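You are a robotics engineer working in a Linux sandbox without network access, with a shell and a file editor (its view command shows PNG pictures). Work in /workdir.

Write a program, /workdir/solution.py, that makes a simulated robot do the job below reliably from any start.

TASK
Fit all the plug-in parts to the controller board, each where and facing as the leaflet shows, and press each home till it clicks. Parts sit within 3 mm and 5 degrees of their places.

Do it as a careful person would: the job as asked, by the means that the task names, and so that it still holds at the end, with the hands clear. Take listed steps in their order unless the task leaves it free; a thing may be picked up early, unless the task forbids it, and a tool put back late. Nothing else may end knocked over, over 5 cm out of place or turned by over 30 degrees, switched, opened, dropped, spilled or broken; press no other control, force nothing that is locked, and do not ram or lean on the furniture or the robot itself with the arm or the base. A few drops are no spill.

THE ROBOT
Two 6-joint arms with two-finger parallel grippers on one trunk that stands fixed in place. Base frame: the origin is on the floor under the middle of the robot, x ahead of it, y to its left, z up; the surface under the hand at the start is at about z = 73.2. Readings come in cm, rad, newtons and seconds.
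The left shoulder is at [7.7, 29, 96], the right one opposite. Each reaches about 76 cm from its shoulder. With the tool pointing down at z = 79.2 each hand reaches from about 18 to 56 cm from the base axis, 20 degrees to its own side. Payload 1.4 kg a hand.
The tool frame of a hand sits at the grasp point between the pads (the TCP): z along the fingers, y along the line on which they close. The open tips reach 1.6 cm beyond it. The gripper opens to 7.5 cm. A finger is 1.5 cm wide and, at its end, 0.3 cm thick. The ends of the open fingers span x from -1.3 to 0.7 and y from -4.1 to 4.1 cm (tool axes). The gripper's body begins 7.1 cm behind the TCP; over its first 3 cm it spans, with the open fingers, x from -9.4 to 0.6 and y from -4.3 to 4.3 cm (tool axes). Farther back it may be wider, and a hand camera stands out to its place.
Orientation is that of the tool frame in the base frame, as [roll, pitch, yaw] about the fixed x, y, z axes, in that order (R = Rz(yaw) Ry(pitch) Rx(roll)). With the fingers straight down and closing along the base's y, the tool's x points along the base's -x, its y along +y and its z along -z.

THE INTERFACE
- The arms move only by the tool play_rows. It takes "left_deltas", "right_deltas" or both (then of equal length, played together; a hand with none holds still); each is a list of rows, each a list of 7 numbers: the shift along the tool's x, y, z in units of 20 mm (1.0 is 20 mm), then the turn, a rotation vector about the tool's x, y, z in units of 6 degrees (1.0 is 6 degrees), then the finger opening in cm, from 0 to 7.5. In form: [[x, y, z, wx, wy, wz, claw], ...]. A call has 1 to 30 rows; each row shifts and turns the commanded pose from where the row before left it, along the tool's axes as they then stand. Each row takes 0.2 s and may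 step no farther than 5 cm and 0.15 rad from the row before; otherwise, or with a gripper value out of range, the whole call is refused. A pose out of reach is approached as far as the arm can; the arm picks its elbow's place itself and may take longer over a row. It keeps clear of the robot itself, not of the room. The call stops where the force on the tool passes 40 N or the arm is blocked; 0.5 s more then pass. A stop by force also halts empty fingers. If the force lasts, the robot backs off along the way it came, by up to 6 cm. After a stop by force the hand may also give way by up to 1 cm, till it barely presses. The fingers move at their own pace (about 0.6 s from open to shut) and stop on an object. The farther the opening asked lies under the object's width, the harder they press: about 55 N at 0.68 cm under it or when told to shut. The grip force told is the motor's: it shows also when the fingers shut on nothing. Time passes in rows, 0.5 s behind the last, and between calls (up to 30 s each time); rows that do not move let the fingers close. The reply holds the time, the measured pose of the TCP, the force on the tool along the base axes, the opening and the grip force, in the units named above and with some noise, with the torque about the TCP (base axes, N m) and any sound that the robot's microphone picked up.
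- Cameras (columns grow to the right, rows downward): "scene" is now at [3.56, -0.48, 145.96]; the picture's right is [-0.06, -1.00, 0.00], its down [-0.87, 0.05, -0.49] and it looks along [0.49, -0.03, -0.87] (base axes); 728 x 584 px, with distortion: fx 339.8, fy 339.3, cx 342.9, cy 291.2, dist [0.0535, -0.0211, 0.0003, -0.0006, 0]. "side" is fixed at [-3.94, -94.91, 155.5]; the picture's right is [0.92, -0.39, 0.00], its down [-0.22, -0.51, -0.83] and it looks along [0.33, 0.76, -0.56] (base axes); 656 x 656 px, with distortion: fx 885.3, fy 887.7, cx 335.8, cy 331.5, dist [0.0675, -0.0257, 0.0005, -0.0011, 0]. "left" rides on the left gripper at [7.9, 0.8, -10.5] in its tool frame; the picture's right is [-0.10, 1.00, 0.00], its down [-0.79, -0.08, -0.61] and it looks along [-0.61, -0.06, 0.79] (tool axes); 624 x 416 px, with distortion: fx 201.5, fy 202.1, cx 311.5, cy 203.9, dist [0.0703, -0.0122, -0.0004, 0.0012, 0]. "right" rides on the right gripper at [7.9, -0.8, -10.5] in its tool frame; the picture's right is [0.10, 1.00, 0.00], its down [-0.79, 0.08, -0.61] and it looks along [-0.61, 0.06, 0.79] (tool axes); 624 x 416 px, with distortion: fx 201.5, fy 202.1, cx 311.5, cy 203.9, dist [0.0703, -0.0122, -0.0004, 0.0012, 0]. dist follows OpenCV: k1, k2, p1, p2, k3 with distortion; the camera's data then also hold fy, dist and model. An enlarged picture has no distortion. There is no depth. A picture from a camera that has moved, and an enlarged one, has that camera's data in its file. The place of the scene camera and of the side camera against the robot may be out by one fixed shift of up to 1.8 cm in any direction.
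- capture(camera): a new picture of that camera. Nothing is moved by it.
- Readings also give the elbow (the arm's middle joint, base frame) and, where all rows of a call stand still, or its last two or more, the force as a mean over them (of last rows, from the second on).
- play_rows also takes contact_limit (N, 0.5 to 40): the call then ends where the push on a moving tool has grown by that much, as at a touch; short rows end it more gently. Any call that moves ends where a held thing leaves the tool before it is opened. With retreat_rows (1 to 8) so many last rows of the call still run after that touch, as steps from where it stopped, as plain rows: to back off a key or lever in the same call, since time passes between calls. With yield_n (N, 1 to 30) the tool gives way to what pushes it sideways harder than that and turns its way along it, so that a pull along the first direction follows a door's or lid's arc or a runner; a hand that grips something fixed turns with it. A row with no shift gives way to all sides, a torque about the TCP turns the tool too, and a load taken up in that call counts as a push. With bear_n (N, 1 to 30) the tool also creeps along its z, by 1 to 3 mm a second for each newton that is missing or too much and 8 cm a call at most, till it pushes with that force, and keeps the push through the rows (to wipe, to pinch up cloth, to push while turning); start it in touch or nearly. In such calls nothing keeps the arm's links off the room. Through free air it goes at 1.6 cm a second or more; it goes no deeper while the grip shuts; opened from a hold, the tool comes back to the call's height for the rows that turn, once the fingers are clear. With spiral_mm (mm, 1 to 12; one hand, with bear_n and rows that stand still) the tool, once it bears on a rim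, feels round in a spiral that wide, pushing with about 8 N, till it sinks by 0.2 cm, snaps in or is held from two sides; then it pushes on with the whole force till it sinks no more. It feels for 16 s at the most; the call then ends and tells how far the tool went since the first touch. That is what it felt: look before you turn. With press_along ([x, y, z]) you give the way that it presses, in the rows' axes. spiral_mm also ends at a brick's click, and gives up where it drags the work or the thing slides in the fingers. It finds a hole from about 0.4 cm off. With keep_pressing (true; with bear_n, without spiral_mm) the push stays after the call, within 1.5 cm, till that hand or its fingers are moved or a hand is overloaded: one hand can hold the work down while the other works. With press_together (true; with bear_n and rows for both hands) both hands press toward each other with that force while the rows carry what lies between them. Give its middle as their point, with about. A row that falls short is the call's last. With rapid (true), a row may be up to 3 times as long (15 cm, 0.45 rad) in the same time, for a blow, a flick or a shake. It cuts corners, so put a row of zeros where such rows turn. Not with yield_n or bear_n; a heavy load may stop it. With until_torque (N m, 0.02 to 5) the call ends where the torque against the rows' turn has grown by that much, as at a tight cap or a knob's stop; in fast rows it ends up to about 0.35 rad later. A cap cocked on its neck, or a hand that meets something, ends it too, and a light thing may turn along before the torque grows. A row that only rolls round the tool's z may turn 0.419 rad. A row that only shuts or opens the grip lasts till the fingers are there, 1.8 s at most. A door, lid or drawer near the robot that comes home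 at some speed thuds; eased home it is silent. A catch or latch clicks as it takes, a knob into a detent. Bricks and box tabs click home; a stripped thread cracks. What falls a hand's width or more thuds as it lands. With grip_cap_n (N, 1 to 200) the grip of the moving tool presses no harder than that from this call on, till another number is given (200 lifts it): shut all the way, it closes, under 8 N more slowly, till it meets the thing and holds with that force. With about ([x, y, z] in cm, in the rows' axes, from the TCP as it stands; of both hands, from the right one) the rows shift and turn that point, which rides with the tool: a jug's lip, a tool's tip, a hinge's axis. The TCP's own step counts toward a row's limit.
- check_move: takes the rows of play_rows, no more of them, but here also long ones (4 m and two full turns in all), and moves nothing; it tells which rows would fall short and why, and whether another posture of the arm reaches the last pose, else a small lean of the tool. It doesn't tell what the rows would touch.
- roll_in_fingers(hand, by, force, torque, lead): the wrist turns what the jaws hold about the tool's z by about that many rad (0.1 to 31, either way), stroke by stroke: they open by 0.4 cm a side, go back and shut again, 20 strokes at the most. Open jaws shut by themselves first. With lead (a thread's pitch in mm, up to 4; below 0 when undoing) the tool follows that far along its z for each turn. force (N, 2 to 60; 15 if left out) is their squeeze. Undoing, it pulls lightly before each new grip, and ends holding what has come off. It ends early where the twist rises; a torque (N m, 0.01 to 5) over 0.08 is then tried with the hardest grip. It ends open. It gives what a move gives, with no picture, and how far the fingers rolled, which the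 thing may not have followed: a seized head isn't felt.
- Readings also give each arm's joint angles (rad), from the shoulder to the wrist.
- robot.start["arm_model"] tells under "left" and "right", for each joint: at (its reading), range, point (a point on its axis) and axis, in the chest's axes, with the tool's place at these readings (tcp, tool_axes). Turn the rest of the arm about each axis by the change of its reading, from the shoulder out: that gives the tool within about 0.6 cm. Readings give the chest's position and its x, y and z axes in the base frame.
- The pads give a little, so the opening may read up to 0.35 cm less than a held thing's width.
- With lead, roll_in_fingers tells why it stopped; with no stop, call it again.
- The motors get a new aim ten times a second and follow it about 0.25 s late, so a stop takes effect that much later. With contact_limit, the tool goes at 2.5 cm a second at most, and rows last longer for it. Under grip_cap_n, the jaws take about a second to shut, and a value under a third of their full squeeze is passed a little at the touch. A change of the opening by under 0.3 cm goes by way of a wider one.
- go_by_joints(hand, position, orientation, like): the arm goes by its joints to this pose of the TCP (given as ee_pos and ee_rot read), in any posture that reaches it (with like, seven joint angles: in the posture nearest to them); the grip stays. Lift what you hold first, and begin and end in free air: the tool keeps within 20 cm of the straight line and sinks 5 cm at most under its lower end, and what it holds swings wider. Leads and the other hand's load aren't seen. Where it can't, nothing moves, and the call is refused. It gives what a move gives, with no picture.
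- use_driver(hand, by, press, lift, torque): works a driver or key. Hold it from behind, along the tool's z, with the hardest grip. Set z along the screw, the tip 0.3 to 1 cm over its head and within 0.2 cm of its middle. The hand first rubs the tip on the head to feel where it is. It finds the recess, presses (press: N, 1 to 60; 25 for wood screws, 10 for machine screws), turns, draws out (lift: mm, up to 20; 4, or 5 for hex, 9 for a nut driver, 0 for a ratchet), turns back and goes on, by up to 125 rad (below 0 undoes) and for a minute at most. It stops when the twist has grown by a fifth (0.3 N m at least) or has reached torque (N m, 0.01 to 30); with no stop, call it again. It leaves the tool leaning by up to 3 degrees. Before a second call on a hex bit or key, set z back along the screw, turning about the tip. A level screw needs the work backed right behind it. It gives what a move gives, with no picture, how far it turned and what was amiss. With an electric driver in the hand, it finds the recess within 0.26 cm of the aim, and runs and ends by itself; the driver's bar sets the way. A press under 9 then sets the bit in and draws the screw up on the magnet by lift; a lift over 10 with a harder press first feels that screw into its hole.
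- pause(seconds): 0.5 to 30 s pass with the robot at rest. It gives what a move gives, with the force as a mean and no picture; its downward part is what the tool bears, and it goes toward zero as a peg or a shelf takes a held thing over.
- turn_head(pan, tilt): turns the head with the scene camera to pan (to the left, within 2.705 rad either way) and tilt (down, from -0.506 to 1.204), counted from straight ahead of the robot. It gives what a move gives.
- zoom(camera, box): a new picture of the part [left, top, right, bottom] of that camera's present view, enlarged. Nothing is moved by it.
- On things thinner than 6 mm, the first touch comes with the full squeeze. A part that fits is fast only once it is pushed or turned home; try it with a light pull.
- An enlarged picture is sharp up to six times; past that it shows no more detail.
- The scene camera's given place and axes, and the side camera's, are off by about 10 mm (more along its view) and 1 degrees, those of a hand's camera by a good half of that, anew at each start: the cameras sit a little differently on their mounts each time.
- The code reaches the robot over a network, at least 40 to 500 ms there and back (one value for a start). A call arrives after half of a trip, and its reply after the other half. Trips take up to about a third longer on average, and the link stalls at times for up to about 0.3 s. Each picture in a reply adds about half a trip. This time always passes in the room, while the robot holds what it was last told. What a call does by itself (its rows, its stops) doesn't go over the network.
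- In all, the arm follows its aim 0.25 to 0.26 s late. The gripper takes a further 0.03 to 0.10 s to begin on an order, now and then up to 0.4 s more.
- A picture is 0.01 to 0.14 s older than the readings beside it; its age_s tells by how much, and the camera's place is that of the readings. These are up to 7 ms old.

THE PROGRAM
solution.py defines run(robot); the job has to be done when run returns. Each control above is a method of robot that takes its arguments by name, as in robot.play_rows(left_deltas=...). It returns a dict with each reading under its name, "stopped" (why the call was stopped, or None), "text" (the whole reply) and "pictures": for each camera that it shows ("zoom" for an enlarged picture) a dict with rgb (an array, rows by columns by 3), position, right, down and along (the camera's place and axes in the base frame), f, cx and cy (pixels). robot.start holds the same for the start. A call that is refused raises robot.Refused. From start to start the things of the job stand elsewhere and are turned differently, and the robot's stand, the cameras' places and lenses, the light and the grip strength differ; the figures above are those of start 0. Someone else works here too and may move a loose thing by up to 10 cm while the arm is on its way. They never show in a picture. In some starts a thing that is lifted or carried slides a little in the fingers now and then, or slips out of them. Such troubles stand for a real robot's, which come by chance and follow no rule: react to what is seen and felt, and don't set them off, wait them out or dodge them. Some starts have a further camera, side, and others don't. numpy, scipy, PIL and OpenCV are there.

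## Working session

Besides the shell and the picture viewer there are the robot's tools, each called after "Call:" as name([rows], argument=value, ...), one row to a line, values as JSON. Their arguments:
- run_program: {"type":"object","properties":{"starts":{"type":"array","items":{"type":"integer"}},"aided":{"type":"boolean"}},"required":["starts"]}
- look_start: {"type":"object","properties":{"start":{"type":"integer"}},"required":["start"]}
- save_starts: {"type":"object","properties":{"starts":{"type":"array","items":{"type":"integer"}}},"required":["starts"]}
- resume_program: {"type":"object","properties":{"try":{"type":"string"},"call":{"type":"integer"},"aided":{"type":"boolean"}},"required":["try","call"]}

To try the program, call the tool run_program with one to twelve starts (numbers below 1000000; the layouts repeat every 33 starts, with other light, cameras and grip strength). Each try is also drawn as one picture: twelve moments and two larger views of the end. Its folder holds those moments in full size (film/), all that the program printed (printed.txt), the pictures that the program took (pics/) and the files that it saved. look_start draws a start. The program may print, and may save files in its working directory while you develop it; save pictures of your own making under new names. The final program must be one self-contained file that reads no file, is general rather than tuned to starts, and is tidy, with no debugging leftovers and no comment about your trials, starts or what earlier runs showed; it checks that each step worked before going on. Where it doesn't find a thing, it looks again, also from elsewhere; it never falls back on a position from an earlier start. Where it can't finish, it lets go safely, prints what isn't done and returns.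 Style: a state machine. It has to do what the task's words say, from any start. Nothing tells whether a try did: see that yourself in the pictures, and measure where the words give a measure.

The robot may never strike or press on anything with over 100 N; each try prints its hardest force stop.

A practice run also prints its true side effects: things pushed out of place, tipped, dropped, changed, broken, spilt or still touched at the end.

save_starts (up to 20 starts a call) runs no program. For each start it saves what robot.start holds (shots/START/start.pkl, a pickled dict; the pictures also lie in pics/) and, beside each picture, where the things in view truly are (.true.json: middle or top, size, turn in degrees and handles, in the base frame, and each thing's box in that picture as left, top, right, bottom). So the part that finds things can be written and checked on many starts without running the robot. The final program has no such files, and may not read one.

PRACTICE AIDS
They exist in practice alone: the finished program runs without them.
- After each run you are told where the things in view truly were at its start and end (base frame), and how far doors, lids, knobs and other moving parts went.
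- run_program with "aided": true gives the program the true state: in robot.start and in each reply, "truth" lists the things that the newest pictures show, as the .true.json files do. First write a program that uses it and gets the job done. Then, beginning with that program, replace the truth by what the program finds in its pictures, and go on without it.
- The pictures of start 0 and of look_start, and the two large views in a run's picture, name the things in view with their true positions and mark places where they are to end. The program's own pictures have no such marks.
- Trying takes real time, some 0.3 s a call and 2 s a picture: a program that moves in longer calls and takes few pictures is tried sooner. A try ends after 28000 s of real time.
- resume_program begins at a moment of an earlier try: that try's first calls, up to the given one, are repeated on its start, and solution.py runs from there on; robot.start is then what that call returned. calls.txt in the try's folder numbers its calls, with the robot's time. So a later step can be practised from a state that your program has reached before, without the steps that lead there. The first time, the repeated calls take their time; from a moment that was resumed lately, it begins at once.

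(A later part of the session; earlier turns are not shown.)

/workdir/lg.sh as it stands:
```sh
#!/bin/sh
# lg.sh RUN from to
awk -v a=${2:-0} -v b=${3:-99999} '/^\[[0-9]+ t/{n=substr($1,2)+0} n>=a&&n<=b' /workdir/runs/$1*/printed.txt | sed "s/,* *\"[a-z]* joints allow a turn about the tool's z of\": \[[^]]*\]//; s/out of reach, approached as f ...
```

Call:
run_program(starts=[37,42,46])

```text
start 37: the program ran to its end; ended at 1445 s after 1067 calls; force stops 1, the hardest at 40 N; side effects: none; picture: runs/033_start37/film.png
truly, at the start (base frame, cm): stepper driver middle [35.3, 1.3, 74.3], turned 40.0 degrees; stepper driver middle [59.6, 2.6, 74.3], turned 129.0 degrees; stepper driver middle [37.9, 33.2, 74.2], turned -120.0 degrees; stepper driver middle [41.9, -2.4, 75.3], turned -96.0 degrees; processor module middle [64.4, 33.2, 74.1], turned 89.0 degrees; relay middle [39.3, 12.8, 74.0], turned -121.0 degrees; memory card middle [54.8, 28.0, 75.0], turned -90.0 degrees; terminal plug middle [56.8, -8.8, 74.2], turned -63.0 degrees; terminal plug middle [33.5, -7.3, 74.2], turned -19.0 degrees; terminal plug middle [41.6, -14.7, 74.2], turned -61.0 degrees; flat fuse middle [34.1, -18.7, 73.4], turned 24.0 degrees; flat fuse middle [54.5, 5.8, 74.2], turned -77.0 degrees; fan bridge middle [57.5, -21.9, 75.2], turned 100.0 degrees; nozzle pack middle [47.5, 44.5, 74.1], turned -170.0 degrees
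truly, at the end (base frame, cm): stepper driver middle [51.1, 3.5, 76.6], turned -90.0 degrees; stepper driver middle [51.1, -2.5, 76.6], turned -90.0 degrees; stepper driver middle [51.1, 0.5, 76.6], turned -90.0 degrees; stepper driver middle [51.1, -5.5, 76.6], turned -90.0 degrees; processor module middle [47.1, 4.0, 76.4], turned -90.0 degrees; relay middle [47.1, -1.8, 77.1], turned -90.0 degrees; memory card middle [47.1, -6.8, 76.8], turned -90.0 degrees; terminal plug middle [42.8, 5.6, 76.6], turned -91.0 degrees; terminal plug middle [42.7, 2.4, 76.5], turned -90.0 degrees; terminal plug middle [42.8, -0.5, 76.5], turned -91.0 degrees; flat fuse middle [42.9, -4.0, 76.4], turned -90.0 degrees; flat fuse middle [42.9, -7.4, 76.4], turned 90.0 degrees; fan bridge middle [51.1, -1.0, 77.6], turned -90.0 degrees; teal spares box right lid wing middle [36.8, 64.5, 73.3], turned to 0.0 degrees (shut 90.0, open 0.0); nozzle pack middle [47.5, 44.5, 74.1], turned -170.0 degrees; scrap tray middle [50.5, -51.0, 74.6], turned -90.0 degrees
truly, parts that move: teal spares box right lid wing turns from 90 (shut) to 0 (open) degrees: 0 at the start, 0 to 0 on the way, 0 at the end; teal spares box lid flap turns from 90 (shut) to 0 (open) degrees: 0 at the start, 0 to 0 on the way, 0 at the end; teal spares box left lid wing turns from 90 (shut) to 0 (open) degrees: 0 at the start, 0 to 0 on the way, 0 at the end
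[1026 t1382 r1012] verify green fuse
   #1027 board 0.53 [-0.1  0.1  0.1] [ 0.12 -0.08 -0.01]
Fitted the green fuse (30 A).
[1027 t1382 r1013] choose 
[1027 t1382 r1013] approach bridge
   plan 10.7 r ?+45+ tip[0.01, -0.0, 2.88] drop [33. -5. 73.]
   #1029 locate 1.20 [-0.6 -1.6 -0.1] [-0.1   0.03 -0.25]
   plan 9.5 r y+0+ tip[-0.11, 0.0, 2.77] fit
[1029 t1386 r1026] straddle bridge
   reach 2 calls [ 0.06  0.11 -0.14]
   reach 1 calls [-0.03  0.02  0.1 ]
[1032 t1400 r1031] grasp bridge
[1033 t1402 r1033] lift bridge
[1034 t1403 r1034] inspect bridge
   #1035 hold 0.79 w4.26 [-0.2 -0.3  0.3] [-0.05  0.01  0.3 ]
[1035 t1403 r1035] decide bridge
   next 3.6 r y+0+ tip[-0.09, -0.0, 2.91] fit
[1035 t1403 r1035] align bridge
   #1037 hold 0.79 w4.26 [ 0.3 -0.2  0. ] [ 0.01 -0.01  0.01]
   #1037 board 0.53 [0.1 0.1 0. ] [-0.36 -0.22  0.21]
      off [-0.45 -0.25  1.54] [-0.9 -0.8  0.6] F [ 9.  5. -1.] e -0.06 
[1037 t1409 r1040] set_on bridge
   reach 4 calls [-0.05  0.12 -0.22]
   creep False 6
   #1048 play_rows STOP stopped in row 2 (right hand): the force on the tool passed its limit at 40 N (the reading HEARD None
   #1050 hold 0.79 w4.26 [0.  0.9 0.1] [-0.01  0.   -0.01]
   #1050 board 0.50 [-0.   0.   0.1] [0.02 0.16 0.03]
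      TOUCH 0.00 [-0.23  0.33  0.03] [-0.   0.3  0.1] F [-0.  1.  6.] e -0.08 
   reach 2 calls [0.05 0.19 0.28]
   creep True 2
   #1058 hold 0.79 w4.26 [-0.1 -0.1  0. ] [ 0. -0. -0.]
   #1058 board 0.51 [-0.1 -0.1 -0. ] [-0.15 -0.02 -0.02]
      TOUCH 0.91 [ 0.05  0.03 -0.07] [ 0.3  0.  -0. ] F [-6. -3.  2.] e -0.06 
[1058 t1430 r1057] press bridge
   push -14.0 [ 2.  1. 10.] z 80.08 
   #1060 play_rows STOP None HEARD snap
   push -19.0 [ 1.  1. 14.] z 79.83 snap
   push -1.0 [0. 0. 2.] z 79.76 snap
[1064 t1438 r1063] verify bridge
   #1065 board 0.49 [ 0.  -0.1  0.1] [0.13 0.02 0.15]
Fitted the bridge (posts).
[1065 t1438 r1064] choose 
[1065 t1438 r1064] finish bridge



real 1067 cpu 143 sim 1445 calls 1067 {'go_by_joints': 2, 'turn_head': 4, 'zoom': 154, 'play_rows': 755, 'check_move': 1} fitted [0, 1, 2, 3, 4, 5, 6, 7, 8, 9, 10, 11, 12] ["47:the fingers don't get round the green fuse", "99:the fingers don't get round the green fuse", "160:the fingers don't get round the green fuse", "207:the fingers don't get round the green fuse", "269:the fingers don't get round the green fuse", "292:the fingers don't get round the green fuse", "872:the fingers don't get round the green fuse", "900:the fingers don't get round the green fuse"]

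start 42: the program ran to its end; ended at 2240 s after 1526 calls; force stops 3, the hardest at 40 N; side effects: cb fuse10 is still touched; picture: runs/033_start42/film.png
truly, at the start (base frame, cm): stepper driver middle [55.1, 24.5, 74.0], turned 31.0 degrees; stepper driver middle [41.2, -19.2, 74.3], turned 155.0 degrees; stepper driver middle [38.8, -15.7, 74.0], turned 166.0 degrees; stepper driver middle [36.7, -7.6, 74.3], turned -63.0 degrees; processor module middle [39.5, 16.5, 74.1], turned -71.0 degrees; relay middle [61.3, -10.1, 74.9], turned 13.0 degrees; memory card middle [59.8, 18.0, 75.0], turned -90.0 degrees; terminal plug middle [44.3, -33.8, 74.2], turned -59.0 degrees; terminal plug middle [35.2, -39.1, 74.2], turned -6.0 degrees; terminal plug middle [35.6, -44.1, 74.2], turned -166.0 degrees; flat fuse middle [39.7, -28.3, 73.4], turned 72.0 degrees; flat fuse middle [40.4, -3.2, 73.4], turned -82.0 degrees; fan bridge middle [59.1, -36.0, 75.8], turned -90.0 degrees
truly, at the end (base frame, cm): stepper driver middle [55.4, 23.9, 74.0], turned -4.0 degrees; stepper driver middle [56.1, -6.5, 76.6], turned -90.0 degrees; stepper driver middle [56.1, -9.5, 76.6], turned -91.0 degrees; stepper driver middle [56.1, -15.5, 76.6], turned -90.0 degrees; processor module middle [52.1, -6.1, 76.4], turned -90.0 degrees; relay middle [52.1, -11.8, 77.1], turned -90.0 degrees; memory card middle [52.1, -16.9, 76.8], turned -91.0 degrees; terminal plug middle [47.8, -4.4, 76.6], turned -91.0 degrees; terminal plug middle [47.8, -7.6, 76.5], turned -91.0 degrees; terminal plug middle [47.8, -10.5, 76.5], turned -90.0 degrees; flat fuse middle [37.6, -0.2, 86.5], turned -63.0 degrees; flat fuse middle [40.4, -3.2, 73.4], turned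 -82.0 degrees; fan bridge middle [59.1, -36.0, 75.8], turned -90.0 degrees; nozzle pack middle [52.5, 34.5, 74.1], turned -170.0 degrees; controller board leaflet middle [78.8, -7.2, 86.5], turned -103.0 degrees
truly, parts that move: teal spares box right lid wing turns from 90 (shut) to 0 (open) degrees: 0 at the start, 0 to 0 on the way, 0 at the end; teal spares box right back ear turns from 90 (shut) to 0 (open) degrees: 0 at the start, 0 to 0 on the way, 0 at the end; teal spares box lid flap turns from 90 (shut) to 0 (open) degrees: 0 at the start, 0 to 0 on the way, 0 at the end; teal spares box left lid wing turns from 90 (shut) to 0 (open) degrees: 0 at the start, 0 to 0 on the way, 0 at the end; teal spares box lid turns from 90 (shut) to 0 (open) degrees: -0 at the start, -0 to -0 on the way, -0 at the end
.84 w1.73 [-0.   0.6 -0. ] [ 0.    0.   -0.01]
   #1436 check every row is in reach
[1437 t2129 r1597] take red fuse
   #1438 passed 0.66 [ 0.2 -1.4 -1. ] [-0.54 -0.07 -0.01]
   reach 5 calls [-1.    0.34 -0.35]
   #1444 passed 0.66 [ 1.2  0.4 -0.1] [ 0.09 -0.28 -0.05]
   reach 5 calls [-1.    0.28 -0.36]
   #1451 hold 0.84 w1.73 [-0. -0.  0.] [-0. -0.  0.]
   #1452 passed 0.67 [-0.4 -0.1 -0.2] [-0.15  0.12  0.09]
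   reach 5 calls [-1.    0.34 -0.36]
   #1458 passed 0.62 [1.3 0.4 0.1] [ 0.12 -0.29 -0.03]
   reach 5 calls [-1.02  0.56 -0.37]
   #1465 hold 0.84 w1.73 [-0.  0.  0.] [ 0.  0. -0.]
   #1466 passed 0.70 [-0.7  0.3  0.5] [-0.17  0.16  0.13]
   reach 5 calls [-0.86  0.13 -0.29]
   #1472 passed 0.71 [1.1 0.5 0.1] [ 0.13 -0.24 -0.06]
   reach 5 calls [-1.05  0.37 -0.39]
   #1479 hold 0.84 w1.73 [ 0. -0.  0.] [-0. -0.  0.]
[1479 t2178 r1630] meet_otherwise red fuse
[1480 t2183 r1633] decide red fuse
   next 9.2 l x+90+ tip[0.02, -0.1, 0.84] pass > y-30+ tip[0.37, 0.0, 1.48] gap 0.32 3.1 [38. -0. 86.]
[1480 t2183 r1633] meet red fuse
   #1482 hold 0.84 w1.73 [0.  0.1 0. ] [-0.  0.  0.]
   #1483 check every row is in reach
[1484 t2191 r1639] take red fuse
   #1485 passed 0.64 [-0.2 -1.4 -1.1] [-0.59  0.07  0.05]
   reach 5 calls [-1.07  0.34 -0.33]
   #1491 passed 0.62 [0.8 0.5 0. ] [ 0.13 -0.25 -0.1 ]
   reach 5 calls [-1.    0.44 -0.35]
   #1498 hold 0.84 w1.73 [-0.  -0.1 -0. ] [ 0.  0. -0.]
   #1499 passed 0.68 [-0.1 -0.2 -0.2] [-0.2   0.08  0.07]
   reach 5 calls [-0.81  0.43 -0.24]
   #1505 passed 0.66 [1.2 0.6 0.1] [ 0.14 -0.29 -0.07]
   reach 5 calls [-0.96  0.4  -0.3 ]
   #1512 hold 0.84 w1.73 [0.  0.  0.1] [-0. -0.  0.]
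   #1513 passed 0.67 [-0.8 -0.1 -0. ] [-0.19  0.14  0.09]
   reach 5 calls [-0.9   0.07 -0.31]
   #1519 passed 0.69 [1.1 0.8 0.6] [ 0.12 -0.2   0.01]
   reach 5 calls [-0.86  0.45 -0.32]
   #1526 hold 0.84 w1.73 [-0.  0. -0.] [ 0.  0. -0.]



real 1673 cpu 182 sim 2240 calls 1526 {'go_by_joints': 3, 'turn_head': 5, 'zoom': 264, 'play_rows': 1209, 'check_move': 5} fitted [0, 1, 3, 4, 5, 6, 7, 8, 9] ['130:the fingers missed the blue driver', '154:the fingers missed the blue driver', '178:the fingers missed the blue driver', '202:the fingers missed the blue driver', '226:the fingers missed the blue driver', "274:the fingers don't get round the blue driver", '297:the fingers missed the blue driver', '321:the fingers missed the blue driver', "371:the fingers don't get round the blue driver", '396:the fingers missed the blue driver']

start 46: the program ran to its end; ended at 1305 s after 924 calls; force stops 0; side effects: none; picture: runs/033_start46/film.png
truly, at the start (base frame, cm): stepper driver middle [49.5, 35.2, 74.3], turned -36.0 degrees; stepper driver middle [62.3, 21.9, 74.3], turned -37.0 degrees; stepper driver middle [58.2, 21.4, 74.3], turned 62.0 degrees; stepper driver middle [53.3, -9.0, 74.3], turned -63.0 degrees; processor module middle [39.7, 9.5, 74.6], turned 175.0 degrees; relay middle [58.6, 36.7, 74.7], turned -47.0 degrees; memory card middle [49.8, 28.0, 75.0], turned -90.0 degrees; terminal plug middle [25.0, -7.2, 74.2], turned -174.0 degrees; terminal plug middle [53.5, 4.8, 74.2], turned -125.0 degrees; terminal plug middle [39.2, -12.6, 74.2], turned 4.0 degrees; flat fuse middle [54.1, -14.4, 73.4], turned -170.0 degrees; flat fuse middle [31.4, -14.7, 73.4], turned 125.0 degrees; fan bridge middle [40.3, -41.1, 75.2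], turned 167.0 degrees; controller board leaflet middle [71.7, -7.0, 86.5], turned -79.0 degrees; nozzle pack middle [42.5, 44.5, 74.1], turned -170.0 degrees; scrap tray middle [45.5, -51.0, 74.6], turned -90.0 degrees
truly, at the end (base frame, cm): stepper driver middle [46.1, 3.5, 76.6], turned -90.0 degrees; stepper driver middle [46.1, -2.5, 76.6], turned -90.0 degrees; stepper driver middle [46.1, 0.5, 76.5], turned -90.0 degrees; stepper driver middle [46.1, -5.5, 76.6], turned -90.0 degrees; processor module middle [42.1, 4.0, 76.3], turned -90.0 degrees; relay middle [42.1, -1.8, 77.1], turned -90.0 degrees; memory card middle [42.1, -6.8, 76.8], turned -90.0 degrees; terminal plug middle [37.8, 5.6, 76.5], turned -91.0 degrees; terminal plug middle [37.8, 2.4, 76.5], turned -89.0 degrees; terminal plug middle [37.8, -0.5, 76.5], turned -90.0 degrees; flat fuse middle [37.9, -4.0, 76.4], turned 90.0 degrees; flat fuse middle [37.9, -7.4, 76.4], turned 90.0 degrees; fan bridge middle [46.1, -1.0, 77.6], turned -90.0 degrees; nozzle pack middle [42.5, 44.5, 74.1], turned -170.0 degrees; teal spares box right lid wing middle [31.8, 64.5, 73.3], turned to 0.0 degrees (shut 90.0, open 0.0); teal spares box lid flap middle [42.0, 56.0, 73.3], turned to 0.0 degrees (shut 90.0, open 0.0)
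truly, parts that move: teal spares box lid flap turns from 90 (shut) to 0 (open) degrees: 0 at the start, 0 to 0 on the way, 0 at the end; teal spares box lid turns from 90 (shut) to 0 (open) degrees: -0 at the start, -0 to -0 on the way, -0 at the end; teal spares box right lid wing turns from 90 (shut) to 0 (open) degrees: 0 at the start, 0 to 0 on the way, 0 at the end; teal spares box left lid wing turns from 90 (shut) to 0 (open) degrees: 0 at the start, 0 to 0 on the way, 0 at the end
76 t1225 r885] verify green fuse
   #877 board 0.69 [-0.2  0.1  0. ] [0.05 0.03 0.04]
Fitted the green fuse (30 A).
[877 t1225 r886] choose 
[877 t1225 r887] approach bridge
   plan 6.1 r y+180+ tip[-1.37, 0.0, 4.0] pass > y+15- tip[0.94, 0.0, 3.34] gap 0.79 3.3 [39. -2. 92.]
   #879 locate 1.56 [-0.9 -0.7  0. ] [-0.06 -0.06 -0.1 ]
   plan 6.1 r y+180+ tip[1.59, 0.0, 4.0] pass > y-15+ tip[-0.94, 0.0, 3.34] gap 0.73 3.6 [38. -2. 92.]
[879 t1230 r892] straddle bridge
   reach 1 calls [-0.08  0.06  0.05]
   reach 4 calls [0.23 0.14 0.  ]
[884 t1238 r895] grasp bridge
[885 t1240 r897] lift bridge
[886 t1242 r898] inspect bridge
   #887 hold 0.91 w4.31 [ 0.2 -0.1 -1.1] [ 0.02 -0.03 -0.03]
[887 t1242 r899] decide bridge
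   next 5.7 r y+180+ tip[1.64, 0.04, 4.09] pass > y-15+ tip[-0.94, 0.0, 3.5] gap 0.76 3.7 [38. -2. 92.]
[887 t1242 r899] meet bridge
   #889 hold 0.91 w4.31 [-0.9  0.7 -0.1] [-0.01  0.01  0.07]
   #890 check every row is in reach
[891 t1253 r907] take bridge
   #892 passed 0.63 [ 0.2 -0.2  0.5] [ 0.2  -0.39 -0.02]
   reach 4 calls [-0.01  0.17 -0.02]
   #897 passed 0.65 [-0.5 -0.5  0.2] [-0.05 -0.12  0.06]
   reach 2 calls [-0.03 -0.1  -0.03]
[900 t1264 r916] hand_over bridge
[904 t1274 r922] inspect bridge
   #905 hold 0.63 w3.90 [ 0.2 -0.4 -0. ] [-0.02  0.   -0.08]
[905 t1274 r923] decide bridge
   next 1.7 l y-15+ tip[-0.93, -0.01, 3.41] fit
[905 t1274 r923] align bridge
   #908 hold 0.63 w3.90 [ 0.2  0.3 -0. ] [-0.1  -0.    0.01]
   #908 board 0.55 [ 0. -0.  0.] [0.02 0.2  0.15]
      off [ 0.14 -0.35  1.63] [-0.4  0.4 -0.8] F [ 7. -4. -1.] e -0.06 
[908 t1282 r930] set_on bridge
   reach 2 calls [0.13 0.08 0.24]
   creep True 2
   #915 hold 0.63 w3.90 [-0.2  0.   0.1] [ 0.01  0.01 -0.02]
   #915 board 0.56 [-0.1 -0.   0. ] [0.04 0.03 0.07]
      TOUCH 0.76 [ 0.03  0.06 -0.1 ] [ 0.4 -0.1 -0.1] F [ 3. -3.  4.] e 0.02 
[915 t1290 r936] press bridge
   push -14.0 [ 0. -2.  9.] z 80.87 
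   push -19.0 [ 0.  1. 14.] z 80.72 
   #918 play_rows STOP None HEARD snap
   push -24.0 [ 3. -2. 19.] z 80.30 snap
   push -1.0 [ 3. -2.  4.] z 80.35 snap
[922 t1300 r944] verify bridge
   #923 board 0.52 [-0.  0. -0.] [ 0.02 -0.09 -0.05]
Fitted the bridge (posts).
[923 t1300 r945] choose 
[923 t1300 r945] finish bridge



real 947 cpu 103 sim 1305 calls 924 {'go_by_joints': 1, 'turn_head': 2, 'zoom': 127, 'play_rows': 705, 'check_move': 1} fitted [0, 1, 2, 3, 4, 5, 6, 7, 8, 9, 10, 11, 12] ["468:the orange plug doesn't click", "670:the grey plug doesn't click"]
```

```bash
cd /workdir
./lg.sh 033_start42 105 235 | grep -v 'creep\| board '
```

```text
[112 t210 r172] press blue driver
   push -14.0 [-5. -0. 11.] z 79.52 
   #114 play_rows STOP None HEARD snap
   push -19.0 [ 2.  1. 14.] z 79.05 snap
   push -1.0 [ 2. -0.  2.] z 79.00 snap
[118 t219 r177] verify blue driver
Fitted the blue driver (Y).
[119 t219 r179] approach blue driver
   plan 5.0 l y-90- tip[0.59, 0.0, 0.5] pass > x+15- tip[0.15, 0.22, 1.74] gap 0.65 4.2 [37.  1. 85.]
   #122 locate 1.40 [ 1.2 -0.3 -0.4] [-0.35  0.64 -0.57]
   plan 5.2 l y-90- tip[-0.04, 0.0, 0.5] pass > x+15- tip[0.15, 0.22, 1.74] gap 0.67 4.2 [37.  1. 85.]
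[122 t232 r187] straddle blue driver
   reach 2 calls [ 0.1  -0.07 -0.02]
   reach 5 calls [ 0.04 -0.12 -0.71]
[129 t243 r191] grasp blue driver
TROUBLE the fingers missed the blue driver
[130 t245 r192] recover blue driver
[133 t253 r195] look_around blue driver
[142 t254 r204] find_parts blue driver
[142 t254 r210] approach blue driver
   plan 13.4 l y-75- tip[-0.04, 0.0, 0.88] pass > y+15+ tip[-0.03, 0.0, 1.96] gap 0.44 2.8 [40.  0. 91.]
   #144 locate 1.37 [ 0.2 -0.1  0.1] [-0.17  0.53 -0.42]
   plan 5.6 l y-75- tip[0.1, 0.0, 0.28] pass > x+15- tip[0.15, 0.22, 1.74] gap 0.58 3.7 [37.  0. 85.]
[144 t270 r218] straddle blue driver
   reach 4 calls [0.11 0.1  0.06]
   reach 5 calls [ 0.53  0.13 -1.  ]
[153 t283 r223] grasp blue driver
TROUBLE the fingers missed the blue driver
[154 t285 r224] recover blue driver
[157 t293 r227] look_around blue driver
[166 t294 r236] find_parts blue driver
[166 t294 r238] approach blue driver
   plan 7.2 l y-60- tip[-0.03, 0.0, 0.34] pass > y+30+ tip[-0.1, 0.0, 1.87] gap 0.67 3.0 [40.  0. 91.]
   #168 locate 1.07 [ 0.1 -0.1  0.3] [ 0.37 -0.02 -0.18]
   plan 7.3 l y-60- tip[-0.03, 0.0, 0.2] pass > y+30+ tip[-0.1, 0.0, 1.87] gap 0.79 3.1 [40.  0. 91.]
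[168 t306 r246] straddle blue driver
   reach 4 calls [-0.12  0.03  0.11]
   reach 5 calls [-0.2  -0.08 -0.8 ]
[177 t322 r252] grasp blue driver
TROUBLE the fingers missed the blue driver
[178 t324 r253] recover blue driver
[181 t330 r256] look_around blue driver
[190 t331 r265] find_parts blue driver
[190 t331 r268] approach blue driver
   plan 10.9 l y-90- tip[0.32, 0.0, 0.96] pass > x+15- tip[0.15, 0.22, 1.96] gap 0.35 4.0 [37.  1. 85.]
   #192 locate 1.36 [ 0.2 -1.3 -0.2] [-0.31  0.46 -0.53]
   plan 8.0 l y-90- tip[-0.04, 0.0, 0.5] pass > x+15- tip[0.15, 0.22, 1.74] gap 0.67 4.2 [37.  1. 85.]
[192 t346 r276] straddle blue driver
   reach 4 calls [ 0.08 -0.28 -0.08]
   reach 5 calls [ 0.16  0.06 -0.72]
[201 t359 r281] grasp blue driver
TROUBLE the fingers missed the blue driver
[202 t361 r282] recover blue driver
[205 t370 r286] look_around blue driver
[214 t371 r296] find_parts blue driver
[214 t371 r299] approach blue driver
   plan 8.3 l y-75- tip[-0.18, 0.0, 0.42] pass > x+15- tip[0.15, 0.22, 1.96] gap 0.66 3.8 [37.  0. 85.]
   #216 locate 1.30 [-0.1  1.   0.1] [ 0.13 -0.17  0.14]
   plan 9.3 l y-75- tip[0.1, 0.0, 0.28] pass > x+15- tip[0.15, 0.22, 1.74] gap 0.58 3.7 [37.  0. 85.]
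[216 t384 r306] straddle blue driver
   reach 4 calls [0.13 0.13 0.01]
   reach 5 calls [ 0.35  0.05 -0.94]
[225 t399 r312] grasp blue driver
TROUBLE the fingers missed the blue driver
[226 t400 r313] recover blue driver
[229 t407 r316] look_around blue driver
```

```bash
cd /workdir; python view.py 033_start42 m.jpg 420 4 122 w122 144 192; python tr.py 033_start42 120 131; cat tr.py
```

```text
120 r approach [ 39.44 -32.61  25.5 ] z [ 0.18  0.17 -0.97] w 3.35 F [ 3. -2.  2.] aim [-14 -24  27  12  14 -42]
121 l approach [-34.24   0.33   1.86] z [-0.02  0.07 -1.  ] w 4.06 F [-9.  1.  0.] aim [ 8 16  3  6 16 21]
123 l straddle [-1.46  0.    0.82] z [ 1.   -0.    0.01] w 4.06 F [ 6. -1. -2.] aim [  0 -36   8 -25  17 -15]
124 l straddle [-1.39  0.06  0.59] z [ 1.   -0.01 -0.01] w 4.06 F [ 2. -0. -1.] aim [ -1 -21   8 -23  17  -9]
125 l straddle [-0.8   0.21  0.62] z [1.   0.01 0.  ] w 4.03 F [-4.  1.  4.] aim [ -9  50   0 -28  -7  -8]
126 l straddle [-0.74  0.13  0.64] z [1.   0.   0.01] w 4.03 F [-10.  -0.   5.] aim [ -9  42 -10 -43  24  -7]
127 l straddle [-0.74  0.12  0.59] z [1.   0.   0.01] w 4.03 F [-9.  0.  5.] aim [ -5  43   1 -43  28  -6]
128 l straddle [-0.75  0.16  0.59] z [1.   0.   0.01] w 4.03 F [-8.  1.  5.] aim [ -5  49   0 -35  29  -6]
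129 l straddle [-0.75  0.13  0.55] z [1.   0.   0.01] w 4.03 F [-7.  1.  7.] aim [ -4  50   1 -39  33  -6]
130 l grasp [-0.72  0.7   0.08] z [ 1.    0.02 -0.01] w 0.01 F [-8. -0.  6.] aim [ -7  47  10 -20  33  -9]
131 l recover [-0.73  0.46 -0.04] z [ 1.    0.01 -0.02] w 0.81 F [-8. -0.  6.] aim [ -5  46  13 -24  27  -5]
"""tr.py RUN from to: fingertip place per call, in the frame of the last seen pose (or the board's with b)"""
from loc import *
run,L,log=opened(sys.argv[1]);np.set_printoptions(precision=2,suppress=True,linewidth=200)
for e in L['trace']:
    if int(sys.argv[2])<=e['n']<=int(sys.argv[3]):
        V=inv(e['board'] if sys.argv[4:] or e['seen'] is None else e['seen'])
        print(e['n'],e['hand'][0],e['state'],apply(V@e['tool'],[-.09,0,1.6]),'z',(V@e['tool'])[:3,2],'w',e['w'],'F',e['F'],'aim',(e['aim']*1000).round().astype(int))
```

View /workdir/tmp/m.jpg

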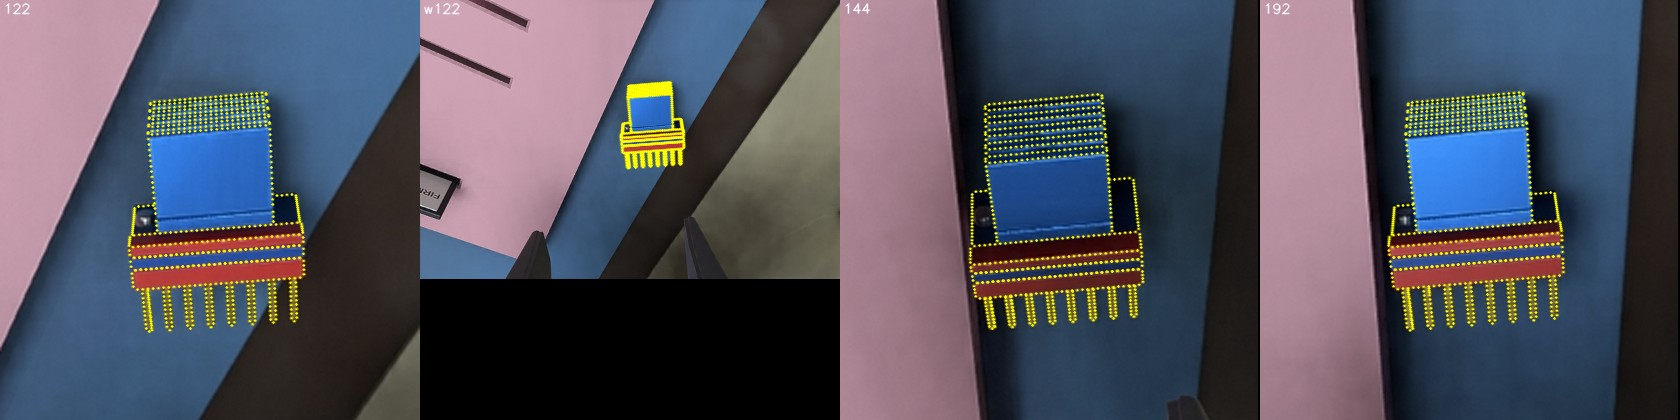

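```bash
cd /workdir; ./lg.sh 033_start42 235 1000 | grep -v 'creep\| board \|reach \| hold \|push\|straddle\|grasp\|lift\|inspect\|decide\|align\|set_on\|press\|verify\|HEARD snap' | cut -c1-140 | head -150
```

```text
[238 t408 r324] find_parts blue driver
[238 t408 r327] approach blue driver
   plan 9.7 l y-45- tip[-0.42, 0.0, 0.4] pass > y+45+ tip[-0.14, 0.0, 1.98] gap 0.69 3.0 [40.  0. 92.]
   #240 locate 0.78 [ 0.3 -0.6  0.8] [ 0.35 -0.09 -0.01]
   plan 10.2 l y-45- tip[-0.64, 0.0, 0.4] pass > y+45+ tip[-0.35, 0.0, 1.98] gap 0.69 3.0 [40.  0. 92.]
[244 t431 r339] nestle blue driver
   #250 near 0.43 dz -0.05
      tip [-1.13  0.09 -0.2 ] slid [-0.24 -0.    0.04]
   #255 near 0.36 dz -0.05
      tip [-1.12  0.08 -0.22] slid [-0.18 -0.    0.04]
   #261 near 0.36 dz -0.07
      tip [-1.12  0.04 -0.  ] slid [-0.17 -0.    0.04]
   #271 near 0.34 dz -0.08
      tip [-1.08  0.27  0.02] slid [-0.14  0.    0.03]
TROUBLE the fingers don't get round the blue driver
[274 t464 r356] recover blue driver
[277 t472 r359] look_around blue driver
[286 t474 r368] find_parts blue driver
[286 t474 r371] approach blue driver
   plan 11.0 l y-60- tip[-0.31, 0.0, 0.2] pass > x+15- tip[0.15, 0.22, 1.96] gap 0.58 1.6 [38.  0. 85.]
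   #288 locate 1.08 [-0.   0.7 -0.6] [-0.01  0.03 -0.16]
   plan 10.9 l y-60- tip[-0.03, 0.0, 0.34] pass > y+30+ tip[-0.1, 0.0, 1.87] gap 0.67 3.0 [40.  0. 91.]
TROUBLE the fingers missed the blue driver
[297 t503 r387] recover blue driver
[300 t510 r390] look_around blue driver
[309 t511 r398] find_parts blue driver
[309 t511 r401] approach blue driver
   plan 11.6 l y-90- tip[0.24, 0.0, 0.5] pass > x+15- tip[0.15, 0.22, 1.74] gap 0.66 4.2 [37.  1. 85.]
   #311 locate 1.22 [-0.4 -1.1 -9.9] [-0.48  0.16 -0.53]
   plan 11.8 l y-75- tip[0.1, 0.0, 0.28] pass > x+15- tip[0.15, 0.22, 1.74] gap 0.58 3.7 [37.  0. 85.]
TROUBLE the fingers missed the blue driver
[321 t544 r418] recover blue driver
[324 t551 r421] look_around blue driver
[333 t552 r430] find_parts blue driver
[333 t552 r433] approach blue driver
   plan 11.7 l y-90- tip[-0.04, 0.0, 0.5] pass > x+15- tip[0.15, 0.22, 1.74] gap 0.67 4.2 [37.  1. 85.]
   #335 locate 1.39 [-0.   0.7  0.6] [ 0.1  -0.29 -0.11]
   plan 16.9 l y-75- tip[-0.04, 0.0, 0.88] pass > y+15+ tip[-0.03, 0.0, 1.96] gap 0.44 2.8 [40.  0. 91.]
[340 t576 r444] nestle blue driver
   #349 near 0.72 dz 1.19
      tip [-0.04  0.14  1.2 ] slid [-1.2   0.21  1.  ]
   #357 near 0.51 dz 0.12
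      tip [-0.12 -0.27  2.93] slid [ 1.3  -0.23 -0.9 ]
   #371 near 0.30 dz -0.33
TROUBLE the fingers don't get round the blue driver
[371 t610 r463] recover blue driver
   #372 extra {'left hand ': "row 1 (row 1: the arm can't take that pose from this posture; short by 0.0 cm and 0.087 rad)"}
[375 t618 r466] look_around blue driver
[384 t620 r475] find_parts blue driver
[384 t620 r478] approach blue driver
   plan 13.7 l y-90- tip[0.32, 0.0, 0.96] pass > x+15- tip[0.15, 0.22, 1.96] gap 0.35 4.0 [37.  1. 85.]
   #386 locate 1.39 [-0.  -1.1 -0.3] [-0.15  0.49 -0.59]
   plan 11.2 l y-90- tip[-0.04, 0.0, 0.94] pass > x+15- tip[0.15, 0.22, 1.96] gap 0.55 4.0 [37.  1. 85.]
TROUBLE the fingers missed the blue driver
[396 t648 r490] recover blue driver
[399 t656 r494] look_around blue driver
[408 t657 r503] find_parts blue driver
[408 t657 r505] approach purple driver
   plan 1.0 r x+15- tip[0.15, -0.03, 1.37] fit
   #410 locate 1.31 [ 0.6  0.7 -0.1] [0.01 0.1  0.  ]
   plan 1.0 r x+15- tip[0.15, -0.03, 1.37] fit
   next 0.6 r x+15- tip[0.17, -0.02, 1.41] fit
      off [ 0.63 -0.58  0.94] [-1.7 -0.5 -0.6] F [-8. -2.  0.] e -0.06 
      TOUCH 0.83 [-0.    0.05 -0.04] [-0.4  0.7  0.1] F [-3. -0.  4.] e -0.06 
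Fitted the purple driver (E).
[439 t707 r539] approach processor
   plan 3.4 r y+15+ tip[0.05, 0.0, 1.25] fit
   #441 locate 1.10 [-3.8  1.2 -0.7] [-0.06  0.13  0.09]
   plan 5.1 r y+30+ tip[-0.01, 0.0, 1.56] fit
   next 2.4 r y+30+ tip[0.06, -0.03, 1.53] fit
      off [ 0.57 -0.1   1.62] [-0.8 -0.3 -0.3] F [-1.  0.  2.] e -0.06 
      TOUCH 0.18 [0.14 0.12 0.01] [ 0.  -0.4 -0.3] F [ 2. -0.  5.] e -0.08 
      TOUCH 0.00 [ 0.28  0.3  -0.58] [ 0.5 -1.1 -0.2] F [3. 0. 4.] e -0.08 
      TOUCH 0.03 [0.12 0.2  0.03] [-0.1  0.5 -0.2] F [2. 0. 6.] e -0.08 
      TOUCH 0.03 [0.09 0.2  0.03] [-0.6  1.3 -0.1] F [-3. -1.  7.] e -0.10 
      TOUCH 0.57 [ 0.11 -0.   -0.08] [-0.4  1.2 -0.1] F [0. 1. 4.] e -0.10 
Fitted the processor (CPU).
[503 t792 r604] approach relay
   plan 4.7 r y-30+ tip[0.32, 0.0, 2.32] put [36.  3. 73.]
   #505 locate 1.44 [ 0.7 -0.2  1.4] [ 0.11 -0.01 -0.03]
   plan 4.7 r y-30+ tip[0.32, 0.0, 2.32] put [36.  3. 73.]
   next 4.0 r y-30+ tip[0.49, -0.01, 2.37] put [36.  3. 73.]
[513 t812 r618] put_down relay
[518 t823 r624] approach relay
   plan 0.8 r x+15- tip[0.0, -0.03, 2.19] fit
   #520 locate 1.28 [-1.3  0.5 -0.6] [-0.06  0.07  0.09]
   plan 0.8 r x+15- tip[0.0, -0.03, 2.19] fit
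   next 0.5 r x+15- tip[-0.0, 0.06, 2.19] fit
      off [-0.15  0.23  1.85] [0.5 0.1 0.2] F [-6. -2.  0.] e -0.06 
      TOUCH 0.35 [-0.02  0.15  0.01] [ 0.3 -0.1  0.1] F [1. 0. 5.] e 0.02 
      TOUCH 0.10 [-0.16  0.01  0.01] [-0.5  0.2  0.2] F [2. 1. 6.] e 0.02 
      TOUCH 0.80 [-0.   -0.06 -0.1 ] [ 0.1 -0.2 -0. ] F [4. 2. 4.] e 0.02 
Fitted the relay (HEAT).
[568 t888 r674] approach card
   plan 15.6 l x+15- tip[0.0, -0.33, 1.99] pass > x-90- tip[0.0, -0.11, 0.76] gap 0.68 3.6 [37. -1. 85.]
   #571 locate 1.12 [0.7 2.  1.5] [ 0.08  0.51 -0.76]
   plan 15.8 l x+30- tip[0.0, -0.25, 2.12] pass > x-90+ tip[0.0, -0.11, 0.54] gap 0.77 2.5 [37. -1. 85.]
   next 14.6 l x+30- tip[-0.01, -0.26, 1.96] pass > x-90- tip[0.0, -0.11, 0.76] gap 0.60 3.7 [37. -1. 85.]
[578 t910 r687] meet card
   #581 check every row is in reach
[582 t921 r695] take card
   #583 passed 0.48 [ 0.  -1.2 -0. ] [-0.36 -0.03 -0.  ]
   #586 passed 0.54 [ 0.7 -0.6 -0.1] [-0.19 -0.16 -0.02]
   #592 passed 0.46 [-0.5  0.4  0.4] [ 0.1   0.11 -0.  ]
   #594 passed 0.53 [ 0.4 -0.8 -0.2] [-0.24 -0.07 -0.  ]
   #600 passed 0.45 [0.8 1.1 0.6] [ 0.26 -0.23 -0.06]
   #603 passed 0.48 [ 0.4 -1.  -0.1] [-0.31 -0.14 -0.04]
[608 t952 r719] meet_otherwise card
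   next 14.6 l x+30- tip[-0.02, -0.32, 1.97] pass > x-90+ tip[0.0, -0.11, 0.54] gap 0.65 2.2 [37. -1. 85.]
[609 t957 r722] meet card
   #612 check every row is in reach
[613 t964 r727] take card
   #614 passed 0.69 [1.6 1.2 0.4] [ 0.32 -0.25  0.26]
   #617 passed 0.68 [ 0.2 -0.3  0.1] [-0.06 -0.    0.09]
   #623 passed 0.81 [-0.4 -0.7 -0.4] [-0.21  0.01  0.23]
   #625 passed 0.70 [0.7 0.3 0.3] [ 0.11 -0.05  0.2 ]
   #631 passed 0.72 [ 0.5 -0.3 -0.2] [-0.18  0.03  0.3 ]
   #633 passed 0.70 [-1.   0.3 -0.1] [ 0.08 -0.01  0.07]
[635 t991 r748] hand_over card
   next 11.1 r x-90+ tip[0.01, -0.05, 0.63] put [35.  7. 73.]
[640 t1001 r755] put_down card
[645 t1013 r763] approach card
   plan 9.8 l x-90+ tip[0.0, -0.11, 0.07] pass > x+30- tip[0.0, 0.36, 2.12] gap 0.71 2.4 [37.  1. 85.]
   #648 locate 1.25 [ 0.2 -0.1 -0.4] [ 0.13 -0.36 -0.11]
   plan 9.8 l x-90+ tip[0.0, -0.11, 0.07] pass > x+30- tip[0.0, 0.36, 2.12] gap 0.71 2.4 [37.  1. 85.]
[649 t1025 r770] nestle card
   #654 near 0.88 dz 0.13
      tip [ 0.16 -0.12  0.28] slid [-0.1   0.14  0.21]
   #661 near 0.89 dz 0.18
      tip [ 0.07 -0.13  0.1 ] slid [-0.06  0.08  0.12]
   next 8.1 l x-90+ tip[-0.04, -0.28, 0.08] pass > x+30- tip[0.0, 0.36, 2.12] gap 0.66 2.6 [37.  1. 85.]
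[665 t1043 r780] meet card
   #668 check every row is in reach
[669 t1053 r786] take card
   #670 passed 0.92 [0.8 1.3 0.2] [ 0.54 -0.49  0.4 ]
   #674 passed 0.92 [ 0.2 -0.4 -0.1] [-0.05  0.01  0.15]
[679 t1064 r795] hand_over card
   next 4.6 r x+30- tip[0.0, 0.42, 2.02] fit
      off [0.42 0.22 1.6 ] [-0.9 -0.4 -0.1] F [0. 0. 2.] e -0.06 
      TOUCH 0.36 [ 0.05  0.09 -0.12] [ 1.3  0.8 -0. ] F [1. 1. 3.] e -0.24 
Fitted the card (CARD).
[698 t1094 r815] approach green plug
   plan 1.2 r x+15- tip[0.0, -0.03, 1.47] fit
   #700 locate 1.41 [ 2.1 -1.5  1.2] [-0.1   0.08  0.15]
   plan 1.2 r x+15- tip[0.0, 0.23, 1.47] fit
   next 0.6 r x+15- tip[0.0, 0.19, 1.47] fit
      off [-0.26 -0.99  1.65] [-2.  -0.2  1.1] F [0. 0. 2.] e -0.06 
      TOUCH 0.86 [-0.   -0.02  0.01] [-0.3  0.5 -0. ] F [-1. -1.  3.] e -0.02 
Fitted the green plug (POWER).
[732 t1139 r844] approach orange plug
```

```bash
cd /workdir; ./lg.sh 033_start42 565 610 | grep  'reach\|extra\|STOP\|passed' | cut -c1-140;  ./lg.sh 033_start42 780 1100 | grep -v 'creep\| board \| hold \|push\|straddle\|grasp\|lift\|inspect\|decide\|align\|set_on\|press\|verify\|HEARD snap' | cut -c1-140 | head -75; sed -n 1,22p runs/033_start42/printed.txt | cut -c1-120
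```

```text
   reach 1 calls [0.27 0.08 0.04]
   reach 3 calls [ 0.04 -0.12  0.03]
   #581 check every row is in reach
   #583 passed 0.48 [ 0.  -1.2 -0. ] [-0.36 -0.03 -0.  ]
   reach 2 calls [ 0.06 -0.09  0.09]
   #586 passed 0.54 [ 0.7 -0.6 -0.1] [-0.19 -0.16 -0.02]
   reach 1 calls [0.01 0.01 0.1 ]
   #592 passed 0.46 [-0.5  0.4  0.4] [ 0.1   0.11 -0.  ]
   reach 1 calls [ 0.01 -0.12  0.08]
   #594 passed 0.53 [ 0.4 -0.8 -0.2] [-0.24 -0.07 -0.  ]
   reach 1 calls [-0.04 -0.12  0.05]
   #600 passed 0.45 [0.8 1.1 0.6] [ 0.26 -0.23 -0.06]
   reach 2 calls [-0.04 -0.12  0.03]
   #603 passed 0.48 [ 0.4 -1.  -0.1] [-0.31 -0.14 -0.04]
   reach 1 calls [ 0.05 -0.07  0.02]
   #612 check every row is in reach
   next 4.3 l x-90- tip[-0.04, -0.56, 0.36] pass > x+15- tip[0.0, 0.23, 1.69] gap 0.61 4.1 [37.  0. 85.]
[790 t1240 r909] meet orange plug
   #793 check every row is in reach
[794 t1249 r915] take orange plug
   #795 passed 0.79 [-1.5 -1.4 -0.3] [-0.47  0.25  0.26]
   reach 1 calls [-0.04  0.08  0.02]
   #797 passed 0.74 [ 0.2 -0.3  0.2] [-0.09 -0.1   0.12]
   reach 2 calls [ 0.05 -0.1   0.1 ]
[800 t1256 r921] hand_over orange plug
   next 0.9 r x+15- tip[0.02, 0.16, 1.61] fit
      off [0.05 0.11 1.62] [ 0.1 -0.1 -0.2] F [0. 0. 2.] e -0.06 
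   reach 1 calls [-0.    0.11  0.23]
      TOUCH 0.16 [-0.1   0.22  0.03] [-0.3  0.2  0.3] F [-0.  0.  5.] e 0.12 
   reach 1 calls [ 0.08 -0.09 -0.02]
      TOUCH 0.01 [-0.28  0.05 -0.  ] [ 0.1  0.7 -0.1] F [-1. -2.  5.] e 0.14 
   reach 1 calls [-0.16  0.   -0.1 ]
      TOUCH 0.51 [ 0.11 -0.01 -0.04] [-0.  -0.2  0.2] F [-1. -0.  4.] e 0.12 
Fitted the orange plug (BED).
[842 t1314 r972] approach grey plug
   plan 0.9 r x+15- tip[0.0, -0.03, 1.19] fit
   #844 locate 1.32 [-2.2  0.3 -0.8] [-0.16 -0.14  0.1 ]
   plan 0.9 r x+15- tip[0.0, 0.23, 1.19] fit
   reach 1 calls [ 0.05 -0.15  0.11]
   reach 3 calls [-0.06 -0.05 -0.1 ]
   next 0.5 r x+15- tip[0.03, 0.32, 1.25] fit
      off [-0.56 -0.63  1.94] [-0.4 -0.2  1. ] F [1. 1. 2.] e -0.06 
   reach 1 calls [ 0.16  0.01 -0.02]
      TOUCH 0.85 [-0.01  0.03 -0.04] [ 0.3 -0.2  0.1] F [-1. -1.  4.] e -0.06 
Fitted the grey plug (FAN).
[866 t1350 r1003] approach red fuse
   plan 9.4 r x+90- tip[0.0, 0.16, 1.19] put [36.  4. 73.]
   #868 locate 1.65 [ 0.4 -1.7  0.4] [ 0.13  0.03 -0.28]
   plan 9.3 r x+90- tip[0.0, 0.16, 1.19] put [36.  4. 73.]
   reach 1 calls [ 0.22  0.07 -0.06]
[869 t1356 r1007] nestle red fuse
   #875 near 0.73 dz 0.11
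      tip [-0.16  0.19  1.55] slid [-0.22  0.03  0.28]
   reach 1 calls [ 0.25 -0.1  -0.02]
   #881 play_rows STOP stopped in row 2 (right hand): the force on the tool passed its limit at 40 N (the reading HEARD None
   #883 near 0.67 dz 0.10
      tip [-0.05  0.17  1.17] slid [-0.11  0.01  0.13]
   next 8.7 r x+90- tip[0.05, -0.08, 0.93] put [36.  4. 73.]
[887 t1376 r1022] put_down red fuse
[892 t1387 r1030] approach red fuse
   plan 9.3 l x+90- tip[0.0, 0.16, 1.19] put [36.  3. 73.]
   #896 locate 1.67 [-1.1 -1.1 -4.3] [-0.61 -0.01 -0.18]
   plan 9.3 l x+90- tip[0.0, 0.16, 1.19] put [36.  3. 73.]
   reach 5 calls [-0.12 -0.68 -0.22]
[901 t1406 r1042] nestle red fuse
   #908 play_rows STOP stopped in row 2 (left hand): the force on the tool passed its limit at 40 N (the readings HEARD None
   #910 near 0.74 dz 0.23
      tip [ 0.73 -0.15  1.87] slid [-0.19  0.15  0.35]
   reach 3 calls [-0.1   0.04  0.16]
   #919 play_rows STOP stopped in row 2 (left hand): the force on the tool passed its limit at 40 N (the readings HEARD None
   #921 near 0.66 dz 0.18
      tip [0.23 0.17 1.16] slid [-0.05  0.07  0.11]
   next 8.6 l x+90- tip[0.01, 0.13, 1.37] put [36.  3. 73.]
[925 t1433 r1060] put_down red fuse
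[930 t1444 r1069] approach red fuse
   plan 6.7 l x+90+ tip[0.0, 0.16, 0.72] pass > y+15- tip[0.03, 0.0, 1.57] gap 0.36 3.8 [37.  1. 85.]
   #932 locate 1.56 [-0.1 -1.5 -0.2] [-0.08 -0.62 -0.16]
   plan 6.7 l x+90+ tip[0.0, 0.16, 0.72] pass > y+15- tip[0.03, 0.0, 1.57] gap 0.36 3.8 [37.  1. 85.]
   reach 2 calls [ 0.06 -0.14  0.13]
[934 t1453 r1075] nestle red fuse
   #943 near 0.91 dz 0.24
      tip [0.29 0.12 0.69] slid [0.19 0.13 0.39]
   next 5.4 l x+90+ tip[-0.01, 0.18, 0.7] pass > y+15- tip[-0.28, 0.0, 1.57] gap 0.38 3.9 [37.  1. 85.]
[947 t1467 r1084] meet red fuse
   #950 check every row is in reach
[951 t1477 r1093] take red fuse
   #952 passed 0.66 [0.  0.5 0.3] [ 0.18 -0.02 -0.01]
   reach 5 calls [ 0.36  0.66 -0.37]
   #958 passed 0.67 [ 0.5 -0.   0.3] [ 0.07 -0.07  0.02]
   reach 5 calls [ 0.77  0.92 -0.32]
   #966 passed 0.83 [-1.   0.3 -0.1] [ 0.04  0.32 -0.02]
[0 t0 r0] begin 
[11 t5 r14] calibrate 
   fingers (np.float32(0.47838593), array([-0.49,  0.46, -0.66]))
   #13 cal 0.65 [-2.7 -0.4  1. ] [-0.64  0.44 -0.77]
   #15 cal 0.68 [-0.4 -0.4 -0.6] [-0.17  0.37 -0.02]
   #17 cal 0.72 [-0.2  0.4  0.2] [ 0.16 -0.15 -0.09]
   #19 cal 0.78 [0.  0.1 0. ] [0.16 0.1  0.16]
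   fingers (np.float32(0.5888089), array([ 0.54,  0.64, -1.74]))
   #22 cal 0.66 [ 2.   3.7 -0.1] [ 0.92 -0.6   1.55]
   #24 cal 0.62 [-0.8 -1.2 -1.1] [-0.32  0.79  0.03]
   #26 cal 0.71 [ 0.1 -0.2 -0. ] [-0.03 -0.15 -0.  ]
   #28 cal 0.80 [-0.6  0.4  0.2] [-0.01  0.03  0.24]
[29 t58 r45] find_parts 
    blue driver [54.6 25.3 73.7] tilt 93 yaw 26 score 1.25
    blue driver [ 41.6 -18.6  74.1] tilt 0 yaw 156 score 1.25
    blue driver [ 39.2 -15.2  73.7] tilt 92 yaw 180 score 1.01
    purple driver [36.9 -7.1 74.1] tilt 0 yaw -62 score 1.19
    processor [39.3 17.1 73.8] tilt 1 yaw -69 score 1.29
    relay [61.5 -9.1 74.6] tilt 1 yaw 13 score 1.70
    card [59.3 18.8 74.9] tilt 0 yaw -90 score 1.34
    green plug [ 45.1 -33.3  74. ] tilt 0 yaw -58 score 1.49
    orange plug [ 36.  -38.8  74. ] tilt 0 yaw -6 score 1.62
```

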